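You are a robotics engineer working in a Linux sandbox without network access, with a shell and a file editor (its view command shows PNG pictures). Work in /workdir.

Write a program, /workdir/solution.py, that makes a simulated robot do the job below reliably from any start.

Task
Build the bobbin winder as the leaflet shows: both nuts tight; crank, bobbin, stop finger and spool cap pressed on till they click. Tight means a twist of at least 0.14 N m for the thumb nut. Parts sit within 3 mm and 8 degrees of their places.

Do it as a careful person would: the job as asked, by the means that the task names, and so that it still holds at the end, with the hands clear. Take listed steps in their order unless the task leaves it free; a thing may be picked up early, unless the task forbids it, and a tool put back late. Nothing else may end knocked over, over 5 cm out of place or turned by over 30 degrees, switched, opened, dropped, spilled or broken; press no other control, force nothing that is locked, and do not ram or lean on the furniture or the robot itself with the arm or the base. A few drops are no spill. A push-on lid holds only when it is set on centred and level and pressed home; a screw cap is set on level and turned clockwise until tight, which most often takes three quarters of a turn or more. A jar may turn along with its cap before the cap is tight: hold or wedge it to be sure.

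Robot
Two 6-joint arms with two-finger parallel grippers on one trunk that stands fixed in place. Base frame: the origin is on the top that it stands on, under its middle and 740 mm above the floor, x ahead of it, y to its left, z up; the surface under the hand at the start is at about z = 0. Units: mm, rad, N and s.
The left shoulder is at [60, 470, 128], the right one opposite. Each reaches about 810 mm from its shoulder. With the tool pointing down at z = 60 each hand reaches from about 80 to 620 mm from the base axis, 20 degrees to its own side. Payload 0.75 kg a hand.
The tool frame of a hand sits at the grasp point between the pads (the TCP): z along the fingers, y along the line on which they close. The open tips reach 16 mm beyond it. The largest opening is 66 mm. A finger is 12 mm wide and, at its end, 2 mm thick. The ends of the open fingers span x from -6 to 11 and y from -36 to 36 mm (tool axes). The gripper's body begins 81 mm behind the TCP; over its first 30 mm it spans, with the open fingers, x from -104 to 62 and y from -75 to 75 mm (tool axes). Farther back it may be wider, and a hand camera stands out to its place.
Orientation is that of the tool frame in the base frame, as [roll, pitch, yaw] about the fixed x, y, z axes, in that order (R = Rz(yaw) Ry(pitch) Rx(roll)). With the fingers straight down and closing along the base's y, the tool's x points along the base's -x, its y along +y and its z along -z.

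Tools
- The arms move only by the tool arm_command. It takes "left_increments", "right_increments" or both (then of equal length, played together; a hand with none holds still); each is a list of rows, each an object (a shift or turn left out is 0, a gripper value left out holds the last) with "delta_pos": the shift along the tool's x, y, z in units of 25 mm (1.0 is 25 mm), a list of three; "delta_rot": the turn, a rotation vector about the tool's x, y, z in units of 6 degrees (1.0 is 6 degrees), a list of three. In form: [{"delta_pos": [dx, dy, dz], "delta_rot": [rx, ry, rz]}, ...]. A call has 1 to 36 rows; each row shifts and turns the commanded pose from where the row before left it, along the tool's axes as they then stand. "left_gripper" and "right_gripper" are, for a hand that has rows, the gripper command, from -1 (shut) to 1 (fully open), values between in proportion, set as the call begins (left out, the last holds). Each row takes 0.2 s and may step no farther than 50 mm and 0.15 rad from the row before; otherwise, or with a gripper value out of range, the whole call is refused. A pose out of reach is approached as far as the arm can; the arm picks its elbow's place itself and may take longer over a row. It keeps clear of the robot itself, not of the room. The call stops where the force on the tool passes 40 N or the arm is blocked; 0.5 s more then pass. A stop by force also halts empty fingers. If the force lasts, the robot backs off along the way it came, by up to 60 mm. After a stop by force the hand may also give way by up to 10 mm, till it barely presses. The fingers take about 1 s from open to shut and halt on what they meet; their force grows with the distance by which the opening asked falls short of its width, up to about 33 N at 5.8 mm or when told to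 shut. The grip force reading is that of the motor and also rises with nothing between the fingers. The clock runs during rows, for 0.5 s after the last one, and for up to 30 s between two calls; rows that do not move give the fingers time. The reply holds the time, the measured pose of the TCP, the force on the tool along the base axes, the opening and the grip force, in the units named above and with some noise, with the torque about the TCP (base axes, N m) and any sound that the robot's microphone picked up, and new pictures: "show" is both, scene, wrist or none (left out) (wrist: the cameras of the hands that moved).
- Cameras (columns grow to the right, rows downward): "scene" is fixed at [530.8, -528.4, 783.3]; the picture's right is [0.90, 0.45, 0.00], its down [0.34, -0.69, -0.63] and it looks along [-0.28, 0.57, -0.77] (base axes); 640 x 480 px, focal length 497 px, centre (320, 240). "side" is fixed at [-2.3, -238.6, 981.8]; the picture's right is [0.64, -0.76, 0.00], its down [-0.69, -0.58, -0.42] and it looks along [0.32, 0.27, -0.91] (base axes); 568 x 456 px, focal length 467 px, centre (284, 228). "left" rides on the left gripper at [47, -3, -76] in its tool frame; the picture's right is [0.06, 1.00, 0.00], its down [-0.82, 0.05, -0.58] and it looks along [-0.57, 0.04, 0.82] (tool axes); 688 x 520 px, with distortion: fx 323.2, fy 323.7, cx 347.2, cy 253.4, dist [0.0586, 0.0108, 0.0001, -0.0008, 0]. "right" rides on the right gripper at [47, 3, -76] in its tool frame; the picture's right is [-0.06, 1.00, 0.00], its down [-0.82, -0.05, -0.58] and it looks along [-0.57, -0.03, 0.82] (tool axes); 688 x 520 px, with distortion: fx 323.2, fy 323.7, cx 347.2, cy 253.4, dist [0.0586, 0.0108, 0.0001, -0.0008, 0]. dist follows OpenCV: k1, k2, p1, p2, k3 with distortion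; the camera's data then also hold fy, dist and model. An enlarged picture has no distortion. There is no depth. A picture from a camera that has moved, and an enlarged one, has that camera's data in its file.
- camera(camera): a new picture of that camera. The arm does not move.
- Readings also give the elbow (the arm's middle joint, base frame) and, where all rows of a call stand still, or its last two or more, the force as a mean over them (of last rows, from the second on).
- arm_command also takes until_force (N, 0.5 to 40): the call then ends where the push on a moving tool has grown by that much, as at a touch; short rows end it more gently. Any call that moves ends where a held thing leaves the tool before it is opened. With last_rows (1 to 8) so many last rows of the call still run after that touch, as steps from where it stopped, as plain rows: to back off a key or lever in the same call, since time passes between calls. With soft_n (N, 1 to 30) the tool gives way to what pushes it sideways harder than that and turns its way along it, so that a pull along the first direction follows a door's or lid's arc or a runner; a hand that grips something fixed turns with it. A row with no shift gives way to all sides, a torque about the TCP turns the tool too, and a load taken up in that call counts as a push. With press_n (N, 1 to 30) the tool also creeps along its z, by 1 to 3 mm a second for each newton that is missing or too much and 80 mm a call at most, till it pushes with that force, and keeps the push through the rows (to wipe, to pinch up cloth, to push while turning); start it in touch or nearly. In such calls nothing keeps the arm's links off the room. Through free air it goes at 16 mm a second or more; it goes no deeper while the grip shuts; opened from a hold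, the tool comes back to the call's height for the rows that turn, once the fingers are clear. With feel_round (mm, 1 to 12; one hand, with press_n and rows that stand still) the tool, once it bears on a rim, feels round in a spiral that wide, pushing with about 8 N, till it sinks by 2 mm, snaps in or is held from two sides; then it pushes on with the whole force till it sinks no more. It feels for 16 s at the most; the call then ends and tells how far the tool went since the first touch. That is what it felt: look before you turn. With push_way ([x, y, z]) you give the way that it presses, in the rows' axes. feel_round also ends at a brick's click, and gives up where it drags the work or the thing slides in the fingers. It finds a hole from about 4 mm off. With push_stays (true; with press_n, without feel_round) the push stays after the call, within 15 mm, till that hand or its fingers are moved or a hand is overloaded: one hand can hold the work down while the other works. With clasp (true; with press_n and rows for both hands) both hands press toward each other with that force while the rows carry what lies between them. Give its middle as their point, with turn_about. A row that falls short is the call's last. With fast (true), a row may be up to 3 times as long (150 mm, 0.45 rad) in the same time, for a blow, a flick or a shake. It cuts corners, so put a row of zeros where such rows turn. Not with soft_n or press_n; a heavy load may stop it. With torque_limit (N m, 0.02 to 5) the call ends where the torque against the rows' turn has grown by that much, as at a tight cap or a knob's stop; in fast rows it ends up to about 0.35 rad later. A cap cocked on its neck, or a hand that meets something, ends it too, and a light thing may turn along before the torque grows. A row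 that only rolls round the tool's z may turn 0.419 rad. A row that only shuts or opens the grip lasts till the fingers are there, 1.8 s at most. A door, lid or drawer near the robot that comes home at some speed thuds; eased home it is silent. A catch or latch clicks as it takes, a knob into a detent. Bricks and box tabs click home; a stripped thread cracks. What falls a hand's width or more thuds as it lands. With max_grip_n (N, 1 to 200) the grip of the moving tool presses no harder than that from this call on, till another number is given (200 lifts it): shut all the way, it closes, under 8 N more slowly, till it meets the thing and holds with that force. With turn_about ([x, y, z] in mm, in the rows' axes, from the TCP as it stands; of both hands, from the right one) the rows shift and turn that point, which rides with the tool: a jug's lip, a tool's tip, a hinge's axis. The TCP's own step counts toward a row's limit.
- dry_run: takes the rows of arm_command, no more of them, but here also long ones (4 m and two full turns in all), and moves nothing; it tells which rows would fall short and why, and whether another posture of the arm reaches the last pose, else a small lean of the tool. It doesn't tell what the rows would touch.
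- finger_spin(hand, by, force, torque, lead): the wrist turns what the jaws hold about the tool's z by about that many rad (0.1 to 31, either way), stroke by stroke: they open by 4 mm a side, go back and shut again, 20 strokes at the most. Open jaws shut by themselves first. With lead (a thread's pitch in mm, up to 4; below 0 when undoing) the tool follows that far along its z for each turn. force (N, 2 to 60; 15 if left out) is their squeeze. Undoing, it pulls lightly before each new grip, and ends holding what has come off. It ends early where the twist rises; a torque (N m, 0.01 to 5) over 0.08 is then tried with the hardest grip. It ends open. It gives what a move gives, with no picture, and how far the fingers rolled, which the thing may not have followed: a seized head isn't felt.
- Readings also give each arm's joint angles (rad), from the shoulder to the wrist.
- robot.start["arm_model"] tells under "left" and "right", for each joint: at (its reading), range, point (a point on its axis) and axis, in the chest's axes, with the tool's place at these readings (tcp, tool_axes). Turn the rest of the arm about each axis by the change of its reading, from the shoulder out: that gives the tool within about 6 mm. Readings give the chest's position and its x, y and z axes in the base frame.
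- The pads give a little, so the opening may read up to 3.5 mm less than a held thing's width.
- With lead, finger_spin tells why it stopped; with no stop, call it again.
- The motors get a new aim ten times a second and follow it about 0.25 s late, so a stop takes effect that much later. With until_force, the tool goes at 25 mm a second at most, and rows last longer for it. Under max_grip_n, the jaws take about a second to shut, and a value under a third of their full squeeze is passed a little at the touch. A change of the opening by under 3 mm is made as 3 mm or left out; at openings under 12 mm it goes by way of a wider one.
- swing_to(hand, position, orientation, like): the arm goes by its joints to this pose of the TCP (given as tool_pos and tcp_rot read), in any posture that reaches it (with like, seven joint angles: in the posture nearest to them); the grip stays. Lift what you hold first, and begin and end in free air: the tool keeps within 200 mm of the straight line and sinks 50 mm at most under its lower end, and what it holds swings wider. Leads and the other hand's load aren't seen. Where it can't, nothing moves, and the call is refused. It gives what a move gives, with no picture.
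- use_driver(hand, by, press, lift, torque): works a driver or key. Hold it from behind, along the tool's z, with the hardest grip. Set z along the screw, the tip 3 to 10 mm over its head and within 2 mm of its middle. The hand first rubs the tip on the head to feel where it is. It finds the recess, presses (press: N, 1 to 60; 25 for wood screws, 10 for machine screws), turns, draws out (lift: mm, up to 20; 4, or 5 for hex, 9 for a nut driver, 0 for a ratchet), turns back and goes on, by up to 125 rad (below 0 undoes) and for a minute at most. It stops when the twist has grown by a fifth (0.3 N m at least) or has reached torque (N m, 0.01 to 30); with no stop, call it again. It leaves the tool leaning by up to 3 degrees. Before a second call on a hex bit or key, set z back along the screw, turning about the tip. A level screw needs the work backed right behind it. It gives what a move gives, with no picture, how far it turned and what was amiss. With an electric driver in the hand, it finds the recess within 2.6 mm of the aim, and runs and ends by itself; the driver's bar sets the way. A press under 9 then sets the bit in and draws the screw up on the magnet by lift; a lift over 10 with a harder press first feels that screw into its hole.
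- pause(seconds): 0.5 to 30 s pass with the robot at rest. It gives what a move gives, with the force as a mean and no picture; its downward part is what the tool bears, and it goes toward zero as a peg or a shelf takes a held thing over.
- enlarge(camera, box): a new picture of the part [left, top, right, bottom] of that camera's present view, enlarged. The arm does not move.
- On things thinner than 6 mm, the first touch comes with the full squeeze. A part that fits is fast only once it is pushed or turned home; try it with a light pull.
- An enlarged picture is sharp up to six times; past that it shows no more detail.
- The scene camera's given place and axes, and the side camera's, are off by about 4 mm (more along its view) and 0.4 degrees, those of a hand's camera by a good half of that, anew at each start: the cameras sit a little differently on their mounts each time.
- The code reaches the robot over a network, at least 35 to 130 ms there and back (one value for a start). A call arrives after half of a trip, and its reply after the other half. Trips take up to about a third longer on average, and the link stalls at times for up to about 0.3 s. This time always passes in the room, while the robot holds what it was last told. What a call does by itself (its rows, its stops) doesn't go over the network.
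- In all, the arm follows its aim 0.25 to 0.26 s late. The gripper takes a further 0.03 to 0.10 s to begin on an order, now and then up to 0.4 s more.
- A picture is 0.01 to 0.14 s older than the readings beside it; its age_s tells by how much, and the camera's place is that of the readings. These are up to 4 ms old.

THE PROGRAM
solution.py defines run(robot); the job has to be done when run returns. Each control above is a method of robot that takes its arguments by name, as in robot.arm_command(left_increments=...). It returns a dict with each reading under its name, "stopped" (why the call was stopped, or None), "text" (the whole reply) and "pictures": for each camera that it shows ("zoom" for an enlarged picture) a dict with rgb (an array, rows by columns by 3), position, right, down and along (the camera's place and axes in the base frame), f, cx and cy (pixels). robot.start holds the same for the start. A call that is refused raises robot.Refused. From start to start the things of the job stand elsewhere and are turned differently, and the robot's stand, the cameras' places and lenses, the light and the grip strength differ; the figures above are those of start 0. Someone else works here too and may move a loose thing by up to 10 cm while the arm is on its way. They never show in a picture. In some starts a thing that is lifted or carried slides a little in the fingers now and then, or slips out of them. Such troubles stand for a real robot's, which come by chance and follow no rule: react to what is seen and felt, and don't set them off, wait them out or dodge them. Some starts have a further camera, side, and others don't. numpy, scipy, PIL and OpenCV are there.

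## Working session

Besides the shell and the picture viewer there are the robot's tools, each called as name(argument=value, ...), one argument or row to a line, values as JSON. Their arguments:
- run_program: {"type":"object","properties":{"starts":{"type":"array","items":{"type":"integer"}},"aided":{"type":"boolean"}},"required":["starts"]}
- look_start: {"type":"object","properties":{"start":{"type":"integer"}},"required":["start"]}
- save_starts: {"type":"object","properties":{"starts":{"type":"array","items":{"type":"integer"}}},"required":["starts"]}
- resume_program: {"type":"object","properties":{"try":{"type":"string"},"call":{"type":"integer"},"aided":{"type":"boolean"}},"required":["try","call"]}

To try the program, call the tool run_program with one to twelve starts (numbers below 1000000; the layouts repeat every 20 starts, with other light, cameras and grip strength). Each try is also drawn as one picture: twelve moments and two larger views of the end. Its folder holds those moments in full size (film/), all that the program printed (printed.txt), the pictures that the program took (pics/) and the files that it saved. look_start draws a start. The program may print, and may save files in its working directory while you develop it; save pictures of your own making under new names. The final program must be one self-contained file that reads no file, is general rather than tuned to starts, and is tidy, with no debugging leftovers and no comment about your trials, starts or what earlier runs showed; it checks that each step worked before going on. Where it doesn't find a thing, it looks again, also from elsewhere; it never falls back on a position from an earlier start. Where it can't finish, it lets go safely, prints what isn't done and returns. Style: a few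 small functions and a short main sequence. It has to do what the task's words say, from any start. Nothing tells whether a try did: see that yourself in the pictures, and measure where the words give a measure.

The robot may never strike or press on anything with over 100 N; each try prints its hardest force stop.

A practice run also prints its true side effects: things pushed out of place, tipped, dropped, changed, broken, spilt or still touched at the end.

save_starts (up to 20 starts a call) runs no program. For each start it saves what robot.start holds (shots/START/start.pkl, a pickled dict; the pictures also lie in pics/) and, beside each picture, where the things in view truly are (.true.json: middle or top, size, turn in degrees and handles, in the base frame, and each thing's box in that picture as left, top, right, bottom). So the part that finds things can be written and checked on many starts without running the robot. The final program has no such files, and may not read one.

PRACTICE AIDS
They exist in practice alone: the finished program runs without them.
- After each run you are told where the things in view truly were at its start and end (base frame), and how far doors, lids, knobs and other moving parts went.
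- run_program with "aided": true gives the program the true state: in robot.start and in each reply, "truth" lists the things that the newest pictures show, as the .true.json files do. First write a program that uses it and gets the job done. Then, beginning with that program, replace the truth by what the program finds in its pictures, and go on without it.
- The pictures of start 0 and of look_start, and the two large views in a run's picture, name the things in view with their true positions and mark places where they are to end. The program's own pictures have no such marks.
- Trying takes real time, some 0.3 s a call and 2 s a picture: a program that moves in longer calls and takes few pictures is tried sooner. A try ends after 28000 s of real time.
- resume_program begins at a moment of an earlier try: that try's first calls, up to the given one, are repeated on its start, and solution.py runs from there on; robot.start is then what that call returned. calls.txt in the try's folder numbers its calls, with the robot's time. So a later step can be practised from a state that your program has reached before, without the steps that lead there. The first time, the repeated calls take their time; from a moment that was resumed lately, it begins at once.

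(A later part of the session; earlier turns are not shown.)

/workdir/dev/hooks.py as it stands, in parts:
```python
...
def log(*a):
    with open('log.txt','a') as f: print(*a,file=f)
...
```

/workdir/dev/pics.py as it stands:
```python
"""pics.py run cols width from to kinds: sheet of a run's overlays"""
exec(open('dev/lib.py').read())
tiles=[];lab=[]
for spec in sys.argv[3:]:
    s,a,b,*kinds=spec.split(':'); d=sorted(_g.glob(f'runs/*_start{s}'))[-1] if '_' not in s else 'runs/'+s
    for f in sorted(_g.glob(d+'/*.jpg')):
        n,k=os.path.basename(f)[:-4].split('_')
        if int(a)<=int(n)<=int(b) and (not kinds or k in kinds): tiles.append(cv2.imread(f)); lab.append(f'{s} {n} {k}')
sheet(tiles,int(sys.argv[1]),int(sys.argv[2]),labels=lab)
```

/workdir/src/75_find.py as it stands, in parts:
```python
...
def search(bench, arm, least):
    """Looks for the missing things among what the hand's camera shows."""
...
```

run_program(
  starts=[62,63,64,65,66,67,69,72,74,75,76,77],
)

```text
start 62: the program ran to its end; ended at 1779 s after 1125 calls; force stops 0; side effects: none; picture: runs/040_start62/film.png
truly, at the start (base frame, mm): drive wheel middle [424.0, -408.0, 24.0], turned 165.0 degrees; idler hub middle [377.0, -52.0, 7.0], turned 179.0 degrees; rubber tyre middle [429.0, -37.0, 5.0], turned -53.0 degrees; spindle middle [290.0, 199.0, 23.0], turned -159.0 degrees; bridge plate middle [372.0, -198.0, 16.0], turned -64.0 degrees; spool pin middle [357.0, 37.0, 49.0], turned -89.0 degrees; felt pad middle [356.0, 141.0, 20.0], turned -89.0 degrees; thread spool middle [252.0, 136.0, 26.0], turned 23.0 degrees; thread guide middle [356.0, 89.0, 32.0], turned -89.0 degrees; thumb nut middle [199.0, -506.0, 7.0], turned 75.0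 degrees; thumb nut middle [106.0, -160.0, 7.0], turned 3.0 degrees; crank middle [329.0, -433.0, 8.0], turned -150.0 degrees; bobbin middle [184.0, 230.0, 6.0], turned -6.0 degrees; stop finger middle [227.0, -334.0, 6.0], turned -83.0 degrees; spool cap middle [256.0, -420.0, 6.0], turned -151.0 degrees; pin rest middle [356.0, 89.0, 13.0], turned -89.0 degrees
truly, at the end (base frame, mm): drive wheel middle [200.0, -172.0, 42.0], turned -153.0 degrees; idler hub middle [199.0, -129.0, 25.0], turned 46.0 degrees; rubber tyre middle [198.0, -129.0, 26.0], turned -25.0 degrees; spindle middle [198.0, -103.0, 41.0], turned 171.0 degrees; bridge plate middle [200.0, -145.0, 38.0], turned -89.0 degrees; spool pin middle [228.0, -31.0, 57.0], turned -103.0 degrees; felt pad middle [228.0, -31.0, 32.0], turned -134.0 degrees; thread spool middle [229.0, -32.0, 60.0], turned 9.0 degrees; thread guide middle [243.0, -64.0, 40.0], turned -89.0 degrees; thumb nut middle [201.0, -217.0, 48.0], turned 121.0 degrees; thumb nut middle [197.0, -75.0, 48.0], turned -25.0 degrees; crank middle [200.0, -188.0, 73.0], turned -89.0 degrees; bobbin middle [198.0, -103.0, 56.0], turned -22.0 degrees; stop finger middle [226.0, -103.0, 56.0], turned -88.0 degrees; spool cap middle [228.0, -31.0, 93.0], turned -103.0 degrees; bridge rest middle [372.0, -197.0, 6.0], turned -64.0 degrees
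The bobbin winder is built.

start 63: the program ran to its end; ended at 1641 s after 1083 calls; force stops 0; side effects: none; picture: runs/040_start63/film.png
truly, at the start (base frame, mm): drive wheel middle [444.0, -398.0, 24.0], turned -63.0 degrees; idler hub middle [469.0, 110.0, 7.0], turned -45.0 degrees; rubber tyre middle [179.0, 83.0, 5.0], turned -136.0 degrees; spindle middle [328.0, 304.0, 23.0], turned -13.0 degrees; bridge plate middle [406.0, -43.0, 16.0], turned -90.0 degrees; spool pin middle [407.0, 93.0, 49.0], turned -85.0 degrees; felt pad middle [398.0, 197.0, 20.0], turned -85.0 degrees; thread spool middle [123.0, -12.0, 26.0], turned 86.0 degrees; thread guide middle [403.0, 145.0, 32.0], turned -85.0 degrees; thumb nut middle [230.0, -403.0, 7.0], turned -140.0 degrees; thumb nut middle [389.0, -325.0, 7.0], turned 85.0 degrees; crank middle [92.0, -240.0, 8.0], turned -53.0 degrees; bobbin middle [371.0, -164.0, 6.0], turned 36.0 degrees; stop finger middle [259.0, -286.0, 6.0], turned 79.0 degrees; spool cap middle [447.0, -267.0, 6.0], turned 103.0 degrees; bridge rest middle [406.0, -42.0, 6.0], turned -90.0 degrees
truly, at the end (base frame, mm): drive wheel middle [252.0, -118.0, 42.0], turned -19.0 degrees; rubber tyre middle [252.0, -74.0, 26.0], turned -137.0 degrees; bridge plate middle [251.0, -91.0, 38.0], turned -90.0 degrees; spool pin middle [283.0, 23.0, 57.0], turned -106.0 degrees; felt pad middle [283.0, 22.0, 32.0], turned -134.0 degrees; thread spool middle [283.0, 22.0, 60.0], turned 101.0 degrees; thread guide middle [297.0, -11.0, 40.0], turned -90.0 degrees; thumb nut middle [252.0, -163.0, 48.0], turned -124.0 degrees; thumb nut middle [251.0, -21.0, 48.0], turned 100.0 degrees; crank middle [252.0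, -133.0, 73.0], turned -90.0 degrees; bobbin middle [251.0, -49.0, 56.0], turned 63.0 degrees; stop finger middle [279.0, -49.0, 56.0], turned -90.0 degrees; spool cap middle [283.0, 23.0, 93.0], turned 133.0 degrees; pin rest middle [403.0, 145.0, 13.0], turned -85.0 degrees; winder base middle [265.0, -73.0, 29.0], turned -90.0 degrees; thread cone middle [650.0, 425.0, 57.0], turned -20.0 degrees
crank: the fingers did not get to the crank
The bobbin winder is built.

start 64: the program ran to its end; ended at 1791 s after 1195 calls; force stops 0; side effects: none; picture: runs/040_start64/film.png
truly, at the start (base frame, mm): drive wheel middle [183.0, -165.0, 24.0], turned -143.0 degrees; idler hub middle [332.0, 287.0, 7.0], turned -74.0 degrees; rubber tyre middle [246.0, 416.0, 5.0], turned 3.0 degrees; spindle middle [92.0, 273.0, 23.0], turned -128.0 degrees; bridge plate middle [305.0, 46.0, 16.0], turned -104.0 degrees; spool pin middle [236.0, 242.0, 49.0], turned -106.0 degrees; felt pad middle [266.0, 342.0, 20.0], turned -106.0 degrees; thread spool middle [156.0, 319.0, 26.0], turned 134.0 degrees; thread guide middle [251.0, 292.0, 32.0], turned -106.0 degrees; thumb nut middle [150.0, -367.0, 7.0], turned 90.0 degrees; thumb nut middle [195.0, -250.0, 7.0], turned 89.0 degrees; crank middle [305.0, -91.0, 8.0], turned -33.0 degrees; bobbin middle [327.0, 232.0, 6.0], turned 144.0 degrees; stop finger middle [196.0, -336.0, 6.0], turned -59.0 degrees; spool cap middle [-27.0, -82.0, 6.0], turned 71.0 degrees; bridge rest middle [305.0, 47.0, 6.0], turned -104.0 degrees
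truly, at the end (base frame, mm): drive wheel middle [153.0, -19.0, 42.0], turned -129.0 degrees; idler hub middle [154.0, 24.0, 25.0], turned -135.0 degrees; rubber tyre middle [154.0, 24.0, 26.0], turned -72.0 degrees; spindle middle [154.0, 50.0, 41.0], turned -124.0 degrees; bridge plate middle [154.0, 7.0, 38.0], turned -90.0 degrees; spool pin middle [186.0, 121.0, 57.0], turned -123.0 degrees; felt pad middle [186.0, 121.0, 32.0], turned 0.0 degrees; thread spool middle [186.0, 121.0, 60.0], turned 119.0 degrees; thread guide middle [200.0, 88.0, 40.0], turned -90.0 degrees; thumb nut middle [154.0, 78.0, 48.0], turned -28.0 degrees; thumb nut middle [153.0, -64.0, 48.0], turned 95.0 degrees; crank middle [153.0, -34.0, 73.0], turned -90.0 degrees; bobbin middle [154.0, 50.0, 56.0], turned 115.0 degrees; stop finger middle [181.0, 50.0, 56.0], turned -92.0 degrees; spool cap middle [186.0, 121.0, 93.0], turned 73.0 degrees; pin rest middle [252.0, 289.0, 13.0], turned -106.0 degrees
The bobbin winder is built.

start 65: the program ran to its end; ended at 1599 s after 1073 calls; force stops 0; side effects: none; picture: runs/040_start65/film.png
truly, at the start (base frame, mm): drive wheel middle [154.0, -146.0, 24.0], turned -42.0 degrees; idler hub middle [109.0, 216.0, 7.0], turned -63.0 degrees; rubber tyre middle [366.0, 39.0, 5.0], turned -74.0 degrees; spindle middle [447.0, 327.0, 23.0], turned -20.0 degrees; bridge plate middle [451.0, -51.0, 16.0], turned -102.0 degrees; spool pin middle [246.0, 121.0, 49.0], turned -118.0 degrees; felt pad middle [295.0, 213.0, 20.0], turned -118.0 degrees; thread spool middle [252.0, 341.0, 26.0], turned -132.0 degrees; thread guide middle [270.0, 167.0, 32.0], turned -118.0 degrees; thumb nut middle [371.0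, -157.0, 7.0], turned 141.0 degrees; thumb nut middle [351.0, -269.0, 7.0], turned -50.0 degrees; crank middle [414.0, -374.0, 8.0], turned 126.0 degrees; bobbin middle [369.0, 171.0, 6.0], turned -102.0 degrees; stop finger middle [152.0, -353.0, 6.0], turned -44.0 degrees; spool cap middle [209.0, -272.0, 6.0], turned 122.0 degrees; winder base middle [270.0, -70.0, 29.0], turned -90.0 degrees
truly, at the end (base frame, mm): drive wheel middle [255.0, -115.0, 42.0], turned -59.0 degrees; idler hub middle [255.0, -72.0, 25.0], turned -73.0 degrees; rubber tyre middle [255.0, -72.0, 26.0], turned -101.0 degrees; spindle middle [255.0, -46.0, 41.0], turned -79.0 degrees; bridge plate middle [256.0, -89.0, 38.0], turned -90.0 degrees; spool pin middle [287.0, 25.0, 57.0], turned -106.0 degrees; felt pad middle [287.0, 25.0, 32.0], turned 1.0 degrees; thread spool middle [287.0, 25.0, 60.0], turned -163.0 degrees; thread guide middle [301.0, -8.0, 40.0], turned -90.0 degrees; thumb nut middle [255.0, -18.0, 48.0], turned 130.0 degrees; thumb nut middle [255.0, -160.0, 48.0], turned 2.0 degrees; crank middle [255.0, -131.0, 73.0], turned -90.0 degrees; bobbin middle [255.0, -46.0, 56.0], turned -131.0 degrees; stop finger middle [282.0, -47.0, 56.0], turned -86.0 degrees; spool cap middle [287.0, 25.0, 93.0], turned 122.0 degrees; pin rest middle [273.0, 162.0, 13.0], turned -120.0 degrees
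thumb nut: the thumb nut is not where it was
The bobbin winder is built.

start 66: the program ran to its end; ended at 1763 s after 1146 calls; force stops 0; side effects: none; picture: runs/040_start66/film.png
truly, at the start (base frame, mm): drive wheel middle [200.0, -366.0, 24.0], turned 61.0 degrees; idler hub middle [251.0, 251.0, 7.0], turned -20.0 degrees; rubber tyre middle [206.0, 186.0, 5.0], turned 107.0 degrees; spindle middle [397.0, 26.0, 23.0], turned -168.0 degrees; bridge plate middle [291.0, -60.0, 16.0], turned -76.0 degrees; spool pin middle [304.0, 76.0, 49.0], turned -86.0 degrees; felt pad middle [296.0, 180.0, 20.0], turned -86.0 degrees; thread spool middle [85.0, 149.0, 26.0], turned -137.0 degrees; thread guide middle [300.0, 128.0, 32.0], turned -86.0 degrees; thumb nut middle [385.0, -180.0, 7.0], turned -36.0 degrees; thumb nut middle [259.0, -215.0, 7.0], turned 132.0 degrees; crank middle [348.0, -355.0, 8.0], turned -112.0 degrees; bobbin middle [304.0, 237.0, 6.0], turned 50.0 degrees; stop finger middle [254.0, -297.0, 6.0], turned -87.0 degrees; spool cap middle [373.0, 104.0, 6.0], turned -149.0 degrees; pin rest middle [300.0, 128.0, 13.0], turned -86.0 degrees
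truly, at the end (base frame, mm): drive wheel middle [153.0, -74.0, 42.0], turned 108.0 degrees; idler hub middle [151.0, -31.0, 25.0], turned -47.0 degrees; rubber tyre middle [151.0, -31.0, 26.0], turned 80.0 degrees; spindle middle [151.0, -5.0, 41.0], turned -147.0 degrees; bridge plate middle [152.0, -47.0, 38.0], turned -88.0 degrees; spool pin middle [180.0, 67.0, 57.0], turned -101.0 degrees; felt pad middle [180.0, 67.0, 32.0], turned 45.0 degrees; thread spool middle [181.0, 67.0, 60.0], turned -119.0 degrees; thread guide middle [196.0, 35.0, 40.0], turned -88.0 degrees; thumb nut middle [150.0, 23.0, 48.0], turned -33.0 degrees; thumb nut middle [154.0, -119.0, 48.0], turned 128.0 degrees; crank middle [153.0, -89.0, 73.0], turned -88.0 degrees; bobbin middle [151.0, -5.0, 56.0], turned 6.0 degrees; stop finger middle [178.0, -4.0, 56.0], turned -88.0 degrees; spool cap middle [180.0, 67.0, 93.0], turned -178.0 degrees; thread cone middle [550.0, 475.0, 57.0], turned -20.0 degrees
bobbin: the bobbin is not where it was
The bobbin winder is built.

start 67: the program ran to its end; ended at 1757 s after 1073 calls; force stops 0; side effects: none; picture: runs/040_start67/film.png
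truly, at the start (base frame, mm): drive wheel middle [273.0, -411.0, 24.0], turned -28.0 degrees; idler hub middle [461.0, 238.0, 7.0], turned 114.0 degrees; rubber tyre middle [205.0, 328.0, 5.0], turned -120.0 degrees; spindle middle [325.0, 247.0, 23.0], turned -100.0 degrees; bridge plate middle [383.0, 69.0, 16.0], turned -87.0 degrees; spool pin middle [393.0, 209.0, 49.0], turned -92.0 degrees; felt pad middle [397.0, 313.0, 20.0], turned -92.0 degrees; thread spool middle [463.0, 437.0, 26.0], turned -65.0 degrees; thread guide middle [395.0, 261.0, 32.0], turned -92.0 degrees; thumb nut middle [150.0, -71.0, 7.0], turned 68.0 degrees; thumb nut middle [382.0, -239.0, 7.0], turned 37.0 degrees; crank middle [216.0, -213.0, 8.0], turned -85.0 degrees; bobbin middle [259.0, 250.0, 6.0], turned -51.0 degrees; spool cap middle [402.0, -77.0, 6.0], turned -22.0 degrees; pin rest middle [395.0, 261.0, 13.0], turned -92.0 degrees; winder base middle [270.0, 30.0, 29.0], turned -90.0 degrees
truly, at the end (base frame, mm): drive wheel middle [249.0, -16.0, 42.0], turned 19.0 degrees; idler hub middle [250.0, 28.0, 25.0], turned 67.0 degrees; rubber tyre middle [250.0, 28.0, 26.0], turned -166.0 degrees; spindle middle [250.0, 53.0, 41.0], turned -129.0 degrees; bridge plate middle [250.0, 10.0, 38.0], turned -91.0 degrees; spool pin middle [283.0, 124.0, 57.0], turned -118.0 degrees; felt pad middle [283.0, 124.0, 32.0], turned 29.0 degrees; thread spool middle [284.0, 124.0, 60.0], turned -127.0 degrees; thread guide middle [297.0, 91.0, 40.0], turned -91.0 degrees; thumb nut middle [251.0, 81.0, 48.0], turned 102.0 degrees; crank middle [249.0, -31.0, 73.0], turned -91.0 degrees; bobbin middle [250.0, 53.0, 56.0], turned -82.0 degrees; stop finger middle [278.0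, 52.0, 56.0], turned -89.0 degrees; spool cap middle [283.0, 124.0, 93.0], turned -23.0 degrees; pin rest middle [397.0, 260.0, 13.0], turned -92.0 degrees; bridge rest middle [382.0, 70.0, 6.0], turned -87.0 degrees
The bobbin winder is built.

start 69: the program ran to its end; ended at 1620 s after 1082 calls; force stops 0; side effects: none; picture: runs/040_start69/film.png
truly, at the start (base frame, mm): drive wheel middle [101.0, -336.0, 24.0], turned -53.0 degrees; idler hub middle [432.0, 132.0, 7.0], turned -94.0 degrees; rubber tyre middle [177.0, 369.0, 5.0], turned -59.0 degrees; spindle middle [309.0, 69.0, 23.0], turned 159.0 degrees; bridge plate middle [365.0, -48.0, 16.0], turned -57.0 degrees; spool pin middle [357.0, 147.0, 49.0], turned -62.0 degrees; felt pad middle [309.0, 239.0, 20.0], turned -62.0 degrees; thread spool middle [229.0, 114.0, 26.0], turned -166.0 degrees; thread guide middle [333.0, 193.0, 32.0], turned -62.0 degrees; thumb nut middle [436.0, -274.0, 7.0], turned -139.0 degrees; thumb nut middle [282.0, -377.0, 7.0], turned 125.0 degrees; crank middle [361.0, -232.0, 8.0], turned -173.0 degrees; bobbin middle [420.0, 72.0, 6.0], turned 105.0 degrees; stop finger middle [45.0, -149.0, 6.0], turned -45.0 degrees; spool cap middle [180.0, -304.0, 6.0], turned -15.0 degrees; bridge rest middle [365.0, -47.0, 6.0], turned -57.0 degrees
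truly, at the end (base frame, mm): drive wheel middle [201.0, -122.0, 42.0], turned -49.0 degrees; idler hub middle [200.0, -79.0, 25.0], turned -134.0 degrees; rubber tyre middle [200.0, -79.0, 26.0], turned -99.0 degrees; spindle middle [199.0, -53.0, 41.0], turned 146.0 degrees; bridge plate middle [200.0, -95.0, 38.0], turned -88.0 degrees; spool pin middle [229.0, 19.0, 57.0], turned -77.0 degrees; felt pad middle [229.0, 19.0, 32.0], turned -103.0 degrees; thread spool middle [229.0, 19.0, 60.0], turned -179.0 degrees; thread guide middle [243.0, -14.0, 40.0], turned -88.0 degrees; thumb nut middle [203.0, -167.0, 48.0], turned 88.0 degrees; thumb nut middle [198.0, -25.0, 48.0], turned 4.0 degrees; crank middle [202.0, -138.0, 73.0], turned -88.0 degrees; bobbin middle [199.0, -53.0, 56.0], turned 76.0 degrees; stop finger middle [226.0, -52.0, 56.0], turned -88.0 degrees; spool cap middle [229.0, 19.0, 93.0], turned 2.0 degrees; pin rest middle [337.0, 188.0, 13.0], turned -63.0 degrees
The bobbin winder is built.

start 72: the program ran to its end; ended at 1676 s after 1080 calls; force stops 0; side effects: none; picture: runs/040_start72/film.png
truly, at the start (base frame, mm): drive wheel middle [41.0, -242.0, 24.0], turned -60.0 degrees; idler hub middle [439.0, 54.0, 7.0], turned -14.0 degrees; rubber tyre middle [412.0, 265.0, 5.0], turned -6.0 degrees; spindle middle [247.0, 230.0, 23.0], turned 58.0 degrees; bridge plate middle [414.0, -123.0, 16.0], turned -101.0 degrees; spool pin middle [362.0, 80.0, 49.0], turned -91.0 degrees; felt pad middle [365.0, 184.0, 20.0], turned -91.0 degrees; thread spool middle [170.0, 89.0, 26.0], turned -176.0 degrees; thread guide middle [364.0, 132.0, 32.0], turned -91.0 degrees; thumb nut middle [356.0, -19.0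, 7.0], turned 172.0 degrees; thumb nut middle [215.0, -484.0, 7.0], turned 103.0 degrees; crank middle [248.0, -251.0, 8.0], turned -4.0 degrees; bobbin middle [217.0, 99.0, 6.0], turned 3.0 degrees; stop finger middle [331.0, -246.0, 6.0], turned -77.0 degrees; spool cap middle [269.0, -386.0, 6.0], turned 112.0 degrees; pin rest middle [364.0, 132.0, 13.0], turned -91.0 degrees
truly, at the end (base frame, mm): drive wheel middle [244.0, -131.0, 42.0], turned -86.0 degrees; idler hub middle [242.0, -88.0, 25.0], turned -39.0 degrees; rubber tyre middle [243.0, -88.0, 26.0], turned -62.0 degrees; spindle middle [241.0, -63.0, 41.0], turned 15.0 degrees; bridge plate middle [243.0, -105.0, 38.0], turned -87.0 degrees; spool pin middle [270.0, 10.0, 57.0], turned -125.0 degrees; felt pad middle [270.0, 10.0, 32.0], turned -119.0 degrees; thread spool middle [270.0, 10.0, 60.0], turned -175.0 degrees; thread guide middle [285.0, -23.0, 40.0], turned -88.0 degrees; thumb nut middle [240.0, -35.0, 48.0], turned 158.0 degrees; thumb nut middle [246.0, -176.0, 48.0], turned 153.0 degrees; crank middle [245.0, -147.0, 73.0], turned -87.0 degrees; bobbin middle [241.0, -63.0, 56.0], turned -69.0 degrees; stop finger middle [269.0, -62.0, 56.0], turned -84.0 degrees; spool cap middle [270.0, 10.0, 93.0], turned 163.0 degrees; pin rest middle [364.0, 131.0, 13.0], turned -91.0 degrees
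The bobbin winder is built.

start 74: the program ran to its end; ended at 785 s after 525 calls; force stops 0; side effects: none; picture: runs/040_start74/film.png
truly, at the start (base frame, mm): drive wheel middle [266.0, -149.0, 24.0], turned 174.0 degrees; idler hub middle [193.0, 212.0, 7.0], turned 165.0 degrees; rubber tyre middle [39.0, 161.0, 5.0], turned 73.0 degrees; spindle middle [369.0, -37.0, 23.0], turned 39.0 degrees; bridge plate middle [286.0, 32.0, 16.0], turned -97.0 degrees; spool pin middle [306.0, 171.0, 49.0], turned -97.0 degrees; felt pad middle [319.0, 275.0, 20.0], turned -97.0 degrees; thread spool middle [164.0, 349.0, 26.0], turned -69.0 degrees; thread guide middle [312.0, 223.0, 32.0], turned -97.0 degrees; thumb nut middle [364.0, -231.0, 7.0], turned -52.0 degrees; thumb nut middle [268.0, -224.0, 7.0], turned 38.0 degrees; crank middle [-28.0, -252.0, 8.0], turned 136.0 degrees; bobbin middle [352.0, 96.0, 6.0], turned -38.0 degrees; stop finger middle [94.0, -4.0, 6.0], turned 4.0 degrees; spool cap middle [120.0, -294.0, 6.0], turned 34.0 degrees; pin rest middle [312.0, 223.0, 13.0], turned -97.0 degrees
truly, at the end (base frame, mm): drive wheel middle [156.0, -15.0, 42.0], turned -170.0 degrees; idler hub middle [156.0, 28.0, 25.0], turned 136.0 degrees; rubber tyre middle [156.0, 28.0, 26.0], turned 78.0 degrees; spindle middle [156.0, 54.0, 41.0], turned 69.0 degrees; bridge plate middle [156.0, 11.0, 38.0], turned -90.0 degrees; spool pin middle [306.0, 171.0, 49.0], turned -97.0 degrees; felt pad middle [319.0, 275.0, 20.0], turned -97.0 degrees; thread spool middle [164.0, 349.0, 26.0], turned -69.0 degrees; thread guide middle [312.0, 223.0, 32.0], turned -97.0 degrees; thumb nut middle [365.0, -231.0, 7.0],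 turned -52.0 degrees; thumb nut middle [480.0, -595.0, 11.0], turned 110.0 degrees; crank middle [-28.0, -252.0, 8.0], turned 136.0 degrees; bobbin middle [352.0, 96.0, 6.0], turned -38.0 degrees; stop finger middle [94.0, -4.0, 6.0], turned 4.0 degrees; spool cap middle [120.0, -294.0, 6.0], turned 34.0 degrees; pin rest middle [312.0, 223.0, 13.0], turned -97.0 degrees
thumb nut: the thumb nut is not where it was
thumb nut: stopped in row 7 (right hand): the held thing left the tool; the commanded pose is now the measured one
Stopped: the thumb nut was not found
Not fitted: thumb nut, thumb nut, bobbin, crank, stop finger, thread guide, spool pin, felt pad, thread spool, spool cap

start 75: the program ran to its end; ended at 1860 s after 1204 calls; force stops 0; side effects: none; picture: runs/040_start75/film.png
truly, at the start (base frame, mm): drive wheel middle [216.0, -232.0, 24.0], turned -31.0 degrees; idler hub middle [508.0, 213.0, 7.0], turned 180.0 degrees; rubber tyre middle [425.0, 348.0, 5.0], turned -21.0 degrees; spindle middle [216.0, 182.0, 23.0], turned 152.0 degrees; bridge plate middle [323.0, -40.0, 16.0], turned -87.0 degrees; spool pin middle [423.0, 158.0, 49.0], turned -88.0 degrees; felt pad middle [420.0, 262.0, 20.0], turned -88.0 degrees; thread spool middle [-3.0, 105.0, 26.0], turned -172.0 degrees; thread guide middle [422.0, 210.0, 32.0], turned -88.0 degrees; thumb nut middle [128.0, -115.0, 7.0], turned 58.0 degrees; thumb nut middle [89.0, -314.0, 7.0], turned -37.0 degrees; crank middle [292.0, -342.0, 8.0], turned -68.0 degrees; bobbin middle [336.0, 92.0, 6.0], turned 126.0 degrees; stop finger middle [140.0, -221.0, 6.0], turned 35.0 degrees; spool cap middle [395.0, -227.0, 6.0], turned 157.0 degrees; bridge rest middle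 [323.0, -39.0, 6.0], turned -87.0 degrees
truly, at the end (base frame, mm): drive wheel middle [200.0, -82.0, 42.0], turned -12.0 degrees; idler hub middle [199.0, -38.0, 25.0], turned -163.0 degrees; rubber tyre middle [199.0, -39.0, 26.0], turned -93.0 degrees; spindle middle [198.0, -13.0, 41.0], turned 140.0 degrees; bridge plate middle [199.0, -55.0, 38.0], turned -89.0 degrees; spool pin middle [228.0, 59.0, 57.0], turned -122.0 degrees; felt pad middle [229.0, 59.0, 32.0], turned -148.0 degrees; thread spool middle [229.0, 59.0, 60.0], turned 175.0 degrees; thread guide middle [243.0, 26.0, 40.0], turned -88.0 degrees; thumb nut middle [201.0, -127.0, 48.0], turned 36.0 degrees; thumb nut middle [197.0, 15.0, 48.0], turned -86.0 degrees; crank middle [200.0, -97.0, 73.0], turned -87.0 degrees; bobbin middle [198.0, -13.0, 56.0], turned 112.0 degrees; stop finger middle [226.0, -12.0, 56.0], turned -90.0 degrees; spool cap middle [228.0, 59.0, 93.0], turned -155.0 degrees; pin rest middle [423.0, 209.0, 13.0], turned -88.0 degrees
The bobbin winder is built.

start 76: the program ran to its end; ended at 1817 s after 1209 calls; force stops 0; side effects: none; picture: runs/040_start76/film.png
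truly, at the start (base frame, mm): drive wheel middle [287.0, -237.0, 24.0], turned 40.0 degrees; idler hub middle [54.0, 111.0, 7.0], turned -66.0 degrees; rubber tyre middle [195.0, 537.0, 5.0], turned 62.0 degrees; spindle middle [407.0, 308.0, 23.0], turned 87.0 degrees; bridge plate middle [343.0, 43.0, 16.0], turned -116.0 degrees; spool pin middle [306.0, 260.0, 49.0], turned -105.0 degrees; felt pad middle [334.0, 360.0, 20.0], turned -105.0 degrees; thread spool middle [210.0, 246.0, 26.0], turned -77.0 degrees; thread guide middle [320.0, 310.0, 32.0], turned -105.0 degrees; thumb nut middle [441.0, -180.0, 7.0], turned -65.0 degrees; thumb nut middle [213.0, -212.0, 7.0], turned 54.0 degrees; crank middle [440.0, -12.0, 8.0], turned 53.0 degrees; bobbin middle [429.0, 206.0, 6.0], turned -137.0 degrees; stop finger middle [183.0, -141.0, 6.0], turned 38.0 degrees; spool cap middle [394.0, -110.0, 6.0], turned -108.0 degrees; bridge rest middle [343.0, 44.0, 6.0], turned -116.0 degrees
truly, at the end (base frame, mm): drive wheel middle [204.0, 34.0, 42.0], turned 70.0 degrees; idler hub middle [203.0, 77.0, 25.0], turned -79.0 degrees; rubber tyre middle [203.0, 77.0, 26.0], turned -56.0 degrees; spindle middle [204.0, 103.0, 41.0], turned 43.0 degrees; bridge plate middle [204.0, 60.0, 38.0], turned -90.0 degrees; spool pin middle [236.0, 174.0, 57.0], turned -123.0 degrees; felt pad middle [236.0, 174.0, 32.0], turned 175.0 degrees; thread spool middle [235.0, 173.0, 60.0], turned -76.0 degrees; thread guide middle [250.0, 141.0, 40.0], turned -90.0 degrees; thumb nut middle [204.0, 131.0, 48.0], turned -58.0 degrees; thumb nut middle [204.0, -11.0, 48.0], turned 55.0 degrees; crank middle [204.0, 18.0, 73.0], turned -89.0 degrees; bobbin middle [204.0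, 103.0, 56.0], turned 172.0 degrees; stop finger middle [231.0, 103.0, 56.0], turned -90.0 degrees; spool cap middle [236.0, 174.0, 93.0], turned -63.0 degrees; pin rest middle [324.0, 306.0, 13.0], turned -106.0 degrees
The bobbin winder is built.

start 77: the program ran to its end; ended at 1046 s after 730 calls; force stops 0; side effects: none; picture: runs/040_start77/film.png
truly, at the start (base frame, mm): drive wheel middle [250.0, -286.0, 24.0], turned 59.0 degrees; idler hub middle [433.0, 114.0, 7.0], turned 17.0 degrees; rubber tyre middle [209.0, 312.0, 5.0], turned -79.0 degrees; spindle middle [81.0, 259.0, 23.0], turned 59.0 degrees; bridge plate middle [324.0, 66.0, 16.0], turned -80.0 degrees; spool pin middle [338.0, 198.0, 49.0], turned -91.0 degrees; felt pad middle [340.0, 302.0, 20.0], turned -91.0 degrees; thread spool middle [165.0, 249.0, 26.0], turned -14.0 degrees; thread guide middle [339.0, 250.0, 32.0], turned -91.0 degrees; thumb nut middle [284.0, -217.0, 7.0], turned -43.0 degrees; thumb nut middle [328.0, -141.0, 7.0], turned -67.0 degrees; crank middle [410.0, -10.0, 8.0], turned 132.0 degrees; bobbin middle [426.0, 271.0, 6.0], turned 7.0 degrees; stop finger middle [77.0, 11.0, 6.0], turned -61.0 degrees; spool cap middle [434.0, -134.0, 6.0], turned -43.0 degrees; pin rest middle [339.0, 250.0, 13.0], turned -91.0 degrees
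truly, at the end (base frame, mm): drive wheel middle [203.0, 31.0, 42.0], turned 88.0 degrees; idler hub middle [204.0, 74.0, 25.0], turned -12.0 degrees; rubber tyre middle [204.0, 74.0, 26.0], turned -117.0 degrees; spindle middle [204.0, 100.0, 41.0], turned 72.0 degrees; bridge plate middle [203.0, 56.0, 38.0], turned -91.0 degrees; spool pin middle [338.0, 198.0, 49.0], turned -91.0 degrees; felt pad middle [340.0, 302.0, 20.0], turned -91.0 degrees; thread spool middle [165.0, 249.0, 26.0], turned -14.0 degrees; thread guide middle [339.0, 250.0, 32.0], turned -91.0 degrees; thumb nut middle [202.0, -14.0, 48.0], turned 29.0 degrees; thumb nut middle [328.0, -141.0, 7.0], turned -67.0 degrees; crank middle [410.0, -10.0, 8.0], turned 132.0 degrees; bobbin middle [426.0, 271.0, 6.0], turned 7.0 degrees; stop finger middle [77.0, 11.0, 6.0], turned -61.0 degrees; spool cap middle [434.0, -134.0, 6.0], turned -43.0 degrees; pin rest middle [339.0, 250.0, 13.0], turned -91.0 degrees
rubber tyre: stopped in row 5 (left hand): the held thing left the tool; the commanded pose is now the measured one
thumb nut: the thumb nut is not where it was
Stopped: the thumb nut did not get tight
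Not fitted: thumb nut, thumb nut, bobbin, crank, stop finger, thread guide, spool pin, felt pad, thread spool, spool cap
```

```bash
cd /workdir; echo == 74; awk '/^CHECKPOINT 4/{p=1} p' runs/040_start74/log.txt | grep -v "dry" | cut -c1-170 | head -20; echo == 77; awk '/^CHECKPOINT 4/{p=1} p' runs/040_start77/log.txt | grep -v "dry\|  base" | sed 's/clock.*\] \/ //' | cut -c1-170 | head -70
```

```text
== 74
CHECKPOINT 4 270 clock 414.1 13:37:51 cpu 83
PLAN thumb nut right 270 seated yaw 45 75 lean -0
  seen 275 [ 1.01 13.73  1.43 -0.07  0.06  0.  ] score 0.10 share 0.34
TROUBLE 275 the thumb nut is not where it was (array([ 264.22, -224.85,   36.26]), 33.2)
  found thumb nut 0.75 [ 179.38 -261.93    2.26] tilt 0
PLAN thumb nut right 287 seated yaw 30 105 lean -0
  seen 292 [-0.51 -2.35  2.16  0.02  0.29  0.  ] score 0.84 share 0.71
  grasp [-0.27 -0.4  -1.    0.17  0.04 -0.58] width 20.7
   call 300 arm_command | clock: 458.0 / right joints allow a turn about the tool's z of: [2.967, -3.142] / stopped in row 7 (right hand): the held thing left the tool; t
TROUBLE 300 stopped in row 7 (right hand): the held thing left the tool; the commanded pose is now the measured one (array([ 162.51, -158.22,   46.3 ]), 0.0)
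  found thumb nut 0.64 [ 146.45 -177.16   -1.09] tilt 0
PLAN thumb nut right 308 seated yaw 105 180 lean -0
  seen 313 [-0.94 -0.93 -1.97 -0.04 -0.12 -0.  ] score 0.80 share 0.79
  grasp [-1.02 -0.38 -0.65 -0.16 -0.08  0.44] width 20.5
  held 325 [ 0.07 -0.05  0.38 -0.06  0.31  0.01] tilt 0.4 share 0.84 0.84 pinch [ 1.59 -0.07 10.94]
  base 326 [-0.23 -0.97  0.08  0.49 -0.01 -0.26] share 0.70
   engage True 332 [-1.56 -0.59 -3.11 -0.34 -0.01  0.38] F [-1.2 -7.4  2.1] w 20.5
  base 342 [-0.56 -0.21  0.12  0.16  0.04 -0.33] share 0.68
  inspect 343 [ 0.79  1.04  1.1  -0.27  0.1  -0.  ] score 0.35 share 0.59
   call 351 arm_command | clock: 545.3 / right joints allow a turn about the tool's z of: [1.92, -4.189] / stopped in row 20 (right hand): the torque grew by the amount a
== 77
CHECKPOINT 4 292 clock 425.6 13:38:39 cpu 77
PLAN thumb nut right 292 seated yaw 45 75 lean -0
  seen 299 [-0.24 12.5   3.64  0.01 -0.01 -0.  ] score 0.10 share 0.03
TROUBLE 299 the thumb nut is not where it was (array([ 285.96, -215.9 ,   36.82]), 32.7)
  found thumb nut 0.73 [ 208.47 -250.26    3.21] tilt 0
PLAN thumb nut right 310 seated yaw 30 105 lean -0
  seen 315 [-0.17 -2.12  3.35 -0.09 -0.01 -0.  ] score 0.83 share 0.80
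  grasp [-0.09  0.03 -0.11 -0.23  0.14 -0.06] width 20.5
  held 328 [ 0.29 -0.09  0.79  0.51  0.26  0.  ] tilt 0.8 share 0.88 0.88 pinch [ 1.83 -0.01 11.89]
   engage True 333 [ 1.18 -0.87 -3.2  -0.34 -0.35 -0.23] F [-0.6 -6.6  6.7] w 20.5
  inspect 344 [ 0.95  0.35  6.6  -0.38 -0.13 -0.  ] score 0.82 share 0.85
   stroke 353 [ 1.55 -0.95  5.16] q6 2.69 [ 1.1 -1.3  1.6] 0.07 20.8 False
  inspect 360 [ 0.9   0.31  5.75 -0.09 -0.03  0.  ] score 0.81 share 0.84
   stroke 370 [ 0.96 -1.8   4.84] q6 2.68 [1.9 0.5 2.5] 0.06 20.8 False
  inspect 377 [ 0.94  0.31  5.08 -0.28 -0.28  0.  ] score 0.81 share 0.84
   stroke 387 [ 0.8  -3.35  5.54] q6 2.69 [ 0.1 -4.3  0.3] 0.11 20.8 False
  inspect 394 [ 0.96  0.31  4.16 -0.28 -0.23  0.  ] score 0.81 share 0.84
   stroke 402 [ 1.17 -2.25  5.62] q6 2.69 [-0.9 -4.1 -0.9] 0.05 20.8 False
  inspect 409 [ 1.1   0.22  3.29 -0.23  0.03 -0.  ] score 0.81 share 0.84
   stroke 417 [1.85 0.32 6.61] q6 2.69 [ 0.2 -4.7 -3.3] 0.1 20.8 False
  inspect 424 [ 0.88  0.26  2.31 -0.45 -0.07 -0.  ] score 0.81 share 0.84
   stroke 433 [ 1.57 -0.08  4.89] q6 2.70 [ 4.2  0.5 -1.2] 0.04 20.8 False
  inspect 440 [ 0.92  0.33  1.48 -0.04 -0.01  0.  ] score 0.81 share 0.83
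   call 449 arm_command | stopped in row 18 (right hand): the torque grew by the amount asked; the commanded pose is now the measured one
   stroke 449 [ 1.14 -0.21  4.82] q6 0.44 [-2.3 -5.8 -1.8] -0.17 20.8 True
  inspect 456 [-0.02 -0.32  2.86 -0.62  0.74  0.  ] score 0.83 share 0.82
   call 465 arm_command | stopped in row 10 (right hand): the torque grew by the amount asked; the commanded pose is now the measured one
   stroke 465 [ 1.74 -1.29  5.95] q6 1.55 [ 0.2 -1.9 -4.2] -0.1 21.1 True
  inspect 472 [ 0.02 -0.22  2.92 -0.75  0.71  0.  ] score 0.83 share 0.83
   call 481 arm_command | stopped in row 8 (right hand): the torque grew by the amount asked; the commanded pose is now the measured one
   stroke 481 [ 2.98 -0.19  6.04] q6 1.08 [-1.7 -5.7 -2.6] -0.04 21.1 True
  inspect 488 [ 0.03 -0.32  2.92 -0.68  0.86 -0.  ] score 0.83 share 0.83
   call 498 arm_command | stopped in row 10 (right hand): the torque grew by the amount asked; the commanded pose is now the measured one
   stroke 498 [-2.17 -0.15  6.04] q6 1.59 [-1.7 -4.5 -2.7] -0.06 20.8 True
  inspect 505 [-0.03 -0.09  2.71 -0.42  0.73 -0.  ] score 0.82 share 0.81
   call 521 arm_command | stopped in row 4 (right hand): the torque grew by the amount asked; the commanded pose is now the measured one
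   stroke 521 [-0.7  -1.36  4.06] q6 0.52 [-2.2 -6.5 -3.5] -0.16 20.8 True
  inspect 528 [-0.03 -0.33  2.97 -0.68  0.75  0.  ] score 0.83 share 0.82
   call 536 arm_command | stopped in row 2 (right hand): the torque grew by the amount asked; the commanded pose is now the measured one
   stroke 536 [ 0.29 -0.84  6.03] q6 0.05 [-2.  -7.8 -1.8] -0.03 21.1 True
  inspect 543 [-0.02 -0.26  3.03 -0.68  0.74  0.  ] score 0.83 share 0.82
   call 552 arm_command | stopped in row 4 (right hand): the torque grew by the amount asked; the commanded pose is now the measured one
   stroke 552 [1.87 0.42 5.8 ] q6 0.52 [-2.  -6.3 -2.5] -0.05 21.1 True
  inspect 559 [ 0.02 -0.22  2.96 -0.64  0.85 -0.  ] score 0.83 share 0.82
   call 567 arm_command | stopped in row 2 (right hand): the torque grew by the amount asked; the commanded pose is now the measured one
   stroke 567 [ 0.23 -1.03  4.15] q6 0.03 [-2.2 -7.2 -2.7] -0.06 21.1 True
  inspect 574 [ 0.01 -0.28  2.93 -0.72  0.77 -0.  ] score 0.83 share 0.82
   call 582 arm_command | stopped in row 11 (right hand): the torque grew by the amount asked; the commanded pose is now the measured one
   stroke 582 [ 4.04 -1.91  4.42] q6 1.61 [-0.6 -1.  -3.4] -0.09 21.1 True
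  inspect 589 [ 0.27 -0.18  2.78 -0.81  0.25  0.  ] score 0.84 share 0.83
   call 597 arm_command | stopped in row 2 (right hand): the torque grew by the amount asked; the commanded pose is now the measured one
   stroke 597 [ 0.62 -0.72  6.64] q6 0.04 [-1.9 -4.4 -1.8] -0.1 20.8 True
  inspect 604 [ 0.03 -0.29  2.89 -0.69  0.74 -0.  ] score 0.83 share 0.82
   call 612 arm_command | stopped in row 2 (right hand): the torque grew by the amount asked; the commanded pose is now the measured one
   stroke 612 [0.73 0.3  4.78] q6 0.06 [-2.2 -5.9 -1.5] -0.06 21.1 True
  inspect 619 [ 0.01 -0.17  2.88 -0.68  0.83  0.  ] score 0.83 share 0.81
   call 629 arm_command | stopped in row 2 (right hand): the torque grew by the amount asked; the commanded pose is now the measured one
   stroke 629 [ 0.4  -0.29  4.4 ] q6 0.07 [-1.6 -6.4 -2.7] -0.07 21.1 True
  inspect 636 [-0.03 -0.18  2.94 -0.69  0.83  0.  ] score 0.83 share 0.82
   call 645 arm_command | stopped in row 2 (right hand): the torque grew by the amount asked; the commanded pose is now the measured one
   stroke 645 [0.88 0.04 3.73] q6 0.06 [-1.6 -8.2 -2.4] -0.04 21.1 True
  inspect 652 [-0.02 -0.28  2.88 -0.65  0.8   0.  ] score 0.83 share 0.82
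   call 661 arm_command | stopped in row 2 (right hand): the torque grew by the amount asked; the commanded pose is now the measured one
   stroke 661 [ 0.58 -0.48  4.3 ] q6 0.05 [-0.9  1.8  0.2] -0.01 21.1 True
  inspect 668 [ 0.   -0.21  2.88 -0.78  0.74 -0.  ] score 0.83 share 0.82
   call 679 arm_command | stopped in row 2 (right hand): the torque grew by the amount asked; the commanded pose is now the measured one
   stroke 679 [ 0.55 -0.09  4.02] q6 0.03 [-0.1 -2.3 -1. ] -0.05 21.1 True
  inspect 686 [-0.02 -0.31  2.95 -0.6   0.72  0.  ] score 0.83 share 0.82
   call 694 arm_command | stopped in row 2 (right hand): the torque grew by the amount asked; the commanded pose is now the measured one
   stroke 694 [ 0.43 -0.5   3.97] q6 0.03 [-1.9 -8.7 -4. ] -0.04 20.8 True
```

```bash
cd /workdir; for s in 63 65 66 77; do echo == $s; grep -B3 -A2 "^TROUBLE" runs/040_start$s/log.txt | grep -v "dry\|call " | cut -c1-170 | head -8; done
```

```text
== 63
PLAN crank right 738 [ 120. -200.    0.] yaw 183 210 lean 43
  seen 743 [-2.4  -0.51 -0.45 -0.82  0.3   0.55] score 0.70 share 0.75
TROUBLE 748 the fingers did not get to the crank (array([ 103.06, -227.16,   17.42]), 25.4)
PLAN crank right 752 [ 120. -200.    0.] yaw 184 210 lean 43
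== 65
CHECKPOINT 4 268 clock 403.1 13:36:57 cpu 75
PLAN thumb nut right 268 seated yaw 30 60 lean -0
  seen 273 [ 4.94 14.51  3.44 -0.07  0.01  0.  ] score 0.11 share 0.08
TROUBLE 273 the thumb nut is not where it was (array([ 350.35, -266.69,   36.64]), 33.2)
  found thumb nut 0.78 [ 312.16 -349.3     2.75] tilt 0
PLAN thumb nut right 281 seated yaw 30 105 lean -0
== 66
CHECKPOINT 6 710 clock 1112.6 13:59:16 cpu 108
PLAN bobbin left 710 seated yaw 315 285 lean -0
  seen 717 [13.02 -0.11  3.57  0.02  0.02 -0.  ] score 0.05 share 0.01
TROUBLE 717 the bobbin is not where it was (array([305.67, 236.92,  33.89]), 31.6)
  found bobbin 0.66 [373.93 224.07  -1.11] tilt 0
PLAN bobbin left 725 seated yaw 300 255 lean -0
== 77
  base 173 [-0.57  0.17 -1.2  -0.37 -0.13  0.16] share 0.76
  mate idler hub [-0.1  -0.    0.06] share 0.87
TROUBLE 177 stopped in row 5 (left hand): the held thing left the tool; the commanded pose is now the measured one (array([200.67,  77.44,  36.51]), 16.5)
  base 183 [ 0.15 -0.37  0.01 -0.2   0.03 -0.16] share 0.77
  inspect 184 [0.48 0.24 5.5  0.95 1.86 0.  ] score 0.71 share 0.59
--
CHECKPOINT 4 292 clock 425.6 13:38:39 cpu 77
PLAN thumb nut right 292 seated yaw 45 75 lean -0
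```

```bash
cd /workdir; export OMP_NUM_THREADS=1; awk '/^CHECKPOINT 4/{p=1} p' runs/040_start77/log.txt | grep "  base" | sed -n '7,11p'; awk '/^CHECKPOINT 4/{p=1} p' runs/040_start74/log.txt | grep -v "dry" | sed 's/clock.*\] \/ //' | cut -c1-150 | sed -n '21,40p'; python3 - <<'EOF'
import glob,re,numpy as np
for d in sorted(glob.glob('runs/03[138]_*')+glob.glob('runs/040_*')):
    s=open(d+'/log.txt').read(); out=[]
    for k in(4,5):
        m=re.search(rf'CHECKPOINT {k} .*?(CHECKPOINT {k+1} |END)',s,re.S)
        if not m: continue
        z=[float(l.replace('[',' ').split()[4]) for l in m[0].split('\n') if l.startswith('  inspect')]
        if z: out.append('%2d: %.1f %.1f .. %s'%(len(z),z[0],z[min(1,len(z)-1)],' '.join('%.1f'%x for x in z[-4:])))
    if d>'runs/038': print(d[-2:],' | '.join(out))
EOF
python3 -W ignore dev/pics.py 4 340 77:439:440 77:455:456 74:312:343
```

```text
  base 423 [ 0.03  0.18  0.49  0.03 -0.3  -0.11] share 0.72
  base 439 [ 0.14 -0.36  0.67  0.   -0.31 -0.08] share 0.72
  base 455 [ 0.25 -0.02 -1.24  0.3  -0.74  0.33] share 0.72
  base 471 [-0.08 -0.13 -1.14  0.33 -0.79 -0.05] share 0.72
  base 487 [ 0.2   0.23 -1.12  0.3  -0.8   0.06] share 0.72
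   stroke 351 [13.23 -3.03  6.94] q6 1.15 [-0.3 -1.7 -0.4] -0.03 12.9 True
  base 357 [ 0.47  1.11 -0.81  0.23 -0.93  0.18] share 0.70
  inspect 358 [ 0.62 -0.21 14.22 -0.9  -0.76 -0.  ] score 0.20 share 0.45
FAILED 520 the thumb nut was not found
END 785.0
56  9: 6.9 6.2 .. 2.9 2.1 1.9 2.3 |  9: 7.3 6.3 .. 2.9 2.0 1.2 1.3
57  9: 7.2 6.3 .. 2.8 2.3 1.9 1.6 |  9: 7.4 6.5 .. 3.1 2.3 1.1 1.2
58  9: 7.3 6.6 .. 3.0 2.3 1.2 1.1 |  9: 7.5 6.6 .. 3.5 2.4 1.9 1.6
59  9: 6.9 5.9 .. 2.6 1.7 1.6 1.1 |  9: 6.9 5.9 .. 2.5 1.8 2.5 2.3
60  9: 7.4 6.3 .. 3.0 2.2 1.8 1.4 | 10: 7.5 7.0 .. 2.8 1.7 1.3 1.2
61  9: 6.9 6.0 .. 2.7 1.7 1.2 1.1 |  9: 7.3 6.3 .. 2.9 2.2 1.5 1.4
68  9: 7.1 6.1 .. 3.0 2.1 2.1 2.0 |  9: 7.9 6.9 .. 3.8 2.8 1.6 1.6
70  9: 7.2 6.4 .. 2.8 1.7 1.7 1.6 | 10: 7.5 6.3 .. 2.2 1.4 1.4 1.2
71 10: 7.0 6.0 .. 2.0 2.5 2.3 1.9 |  9: 7.2 6.4 .. 3.4 2.6 1.9 1.7
73  9: 7.5 6.5 .. 3.0 2.1 1.1 0.8 |  9: 7.7 6.6 .. 3.5 2.7 1.6 1.2
62  9: 7.2 6.4 .. 3.0 2.5 1.1 0.7 |  9: 7.7 6.9 .. 3.5 2.9 1.0 1.0
63 11: 6.6 5.8 .. 2.0 1.1 1.3 1.3 |  9: 6.2 5.4 .. 1.8 1.0 0.1 0.0
64  9: 6.7 6.1 .. 2.7 1.8 1.8 1.8 |  9: 7.1 6.3 .. 3.0 2.0 1.3 1.2
65  9: 6.8 6.0 .. 2.6 1.9 1.0 0.8 |  9: 7.4 6.4 .. 3.1 2.5 1.6 1.1
66 10: 7.6 6.8 .. 2.5 1.7 1.4 0.9 | 11: 7.6 6.9 .. 2.1 2.8 1.7 1.6
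67  9: 7.5 6.7 .. 3.1 1.9 1.8 1.9 |  9: 7.3 6.5 .. 3.0 2.2 1.6 1.2
69 10: 7.3 6.6 .. 2.3 1.6 1.4 1.4 | 11: 7.2 6.0 .. 0.8 1.3 1.9 1.8
72  9: 6.6 5.7 .. 2.5 1.7 1.5 1.3 |  9: 6.3 5.2 .. 1.9 1.1 1.1 1.8
74  2: 1.1 14.2 .. 1.1 14.2
75 11: 6.7 5.9 .. 2.1 1.5 1.2 1.1 | 11: 6.9 5.9 .. 1.8 1.6 1.2 0.7
76  9: 6.8 6.2 .. 2.7 1.9 1.3 1.1 |  9: 7.2 6.1 .. 2.9 2.0 1.4 1.4
77 24: 6.6 5.8 .. 2.9 3.0 2.9 2.9
```

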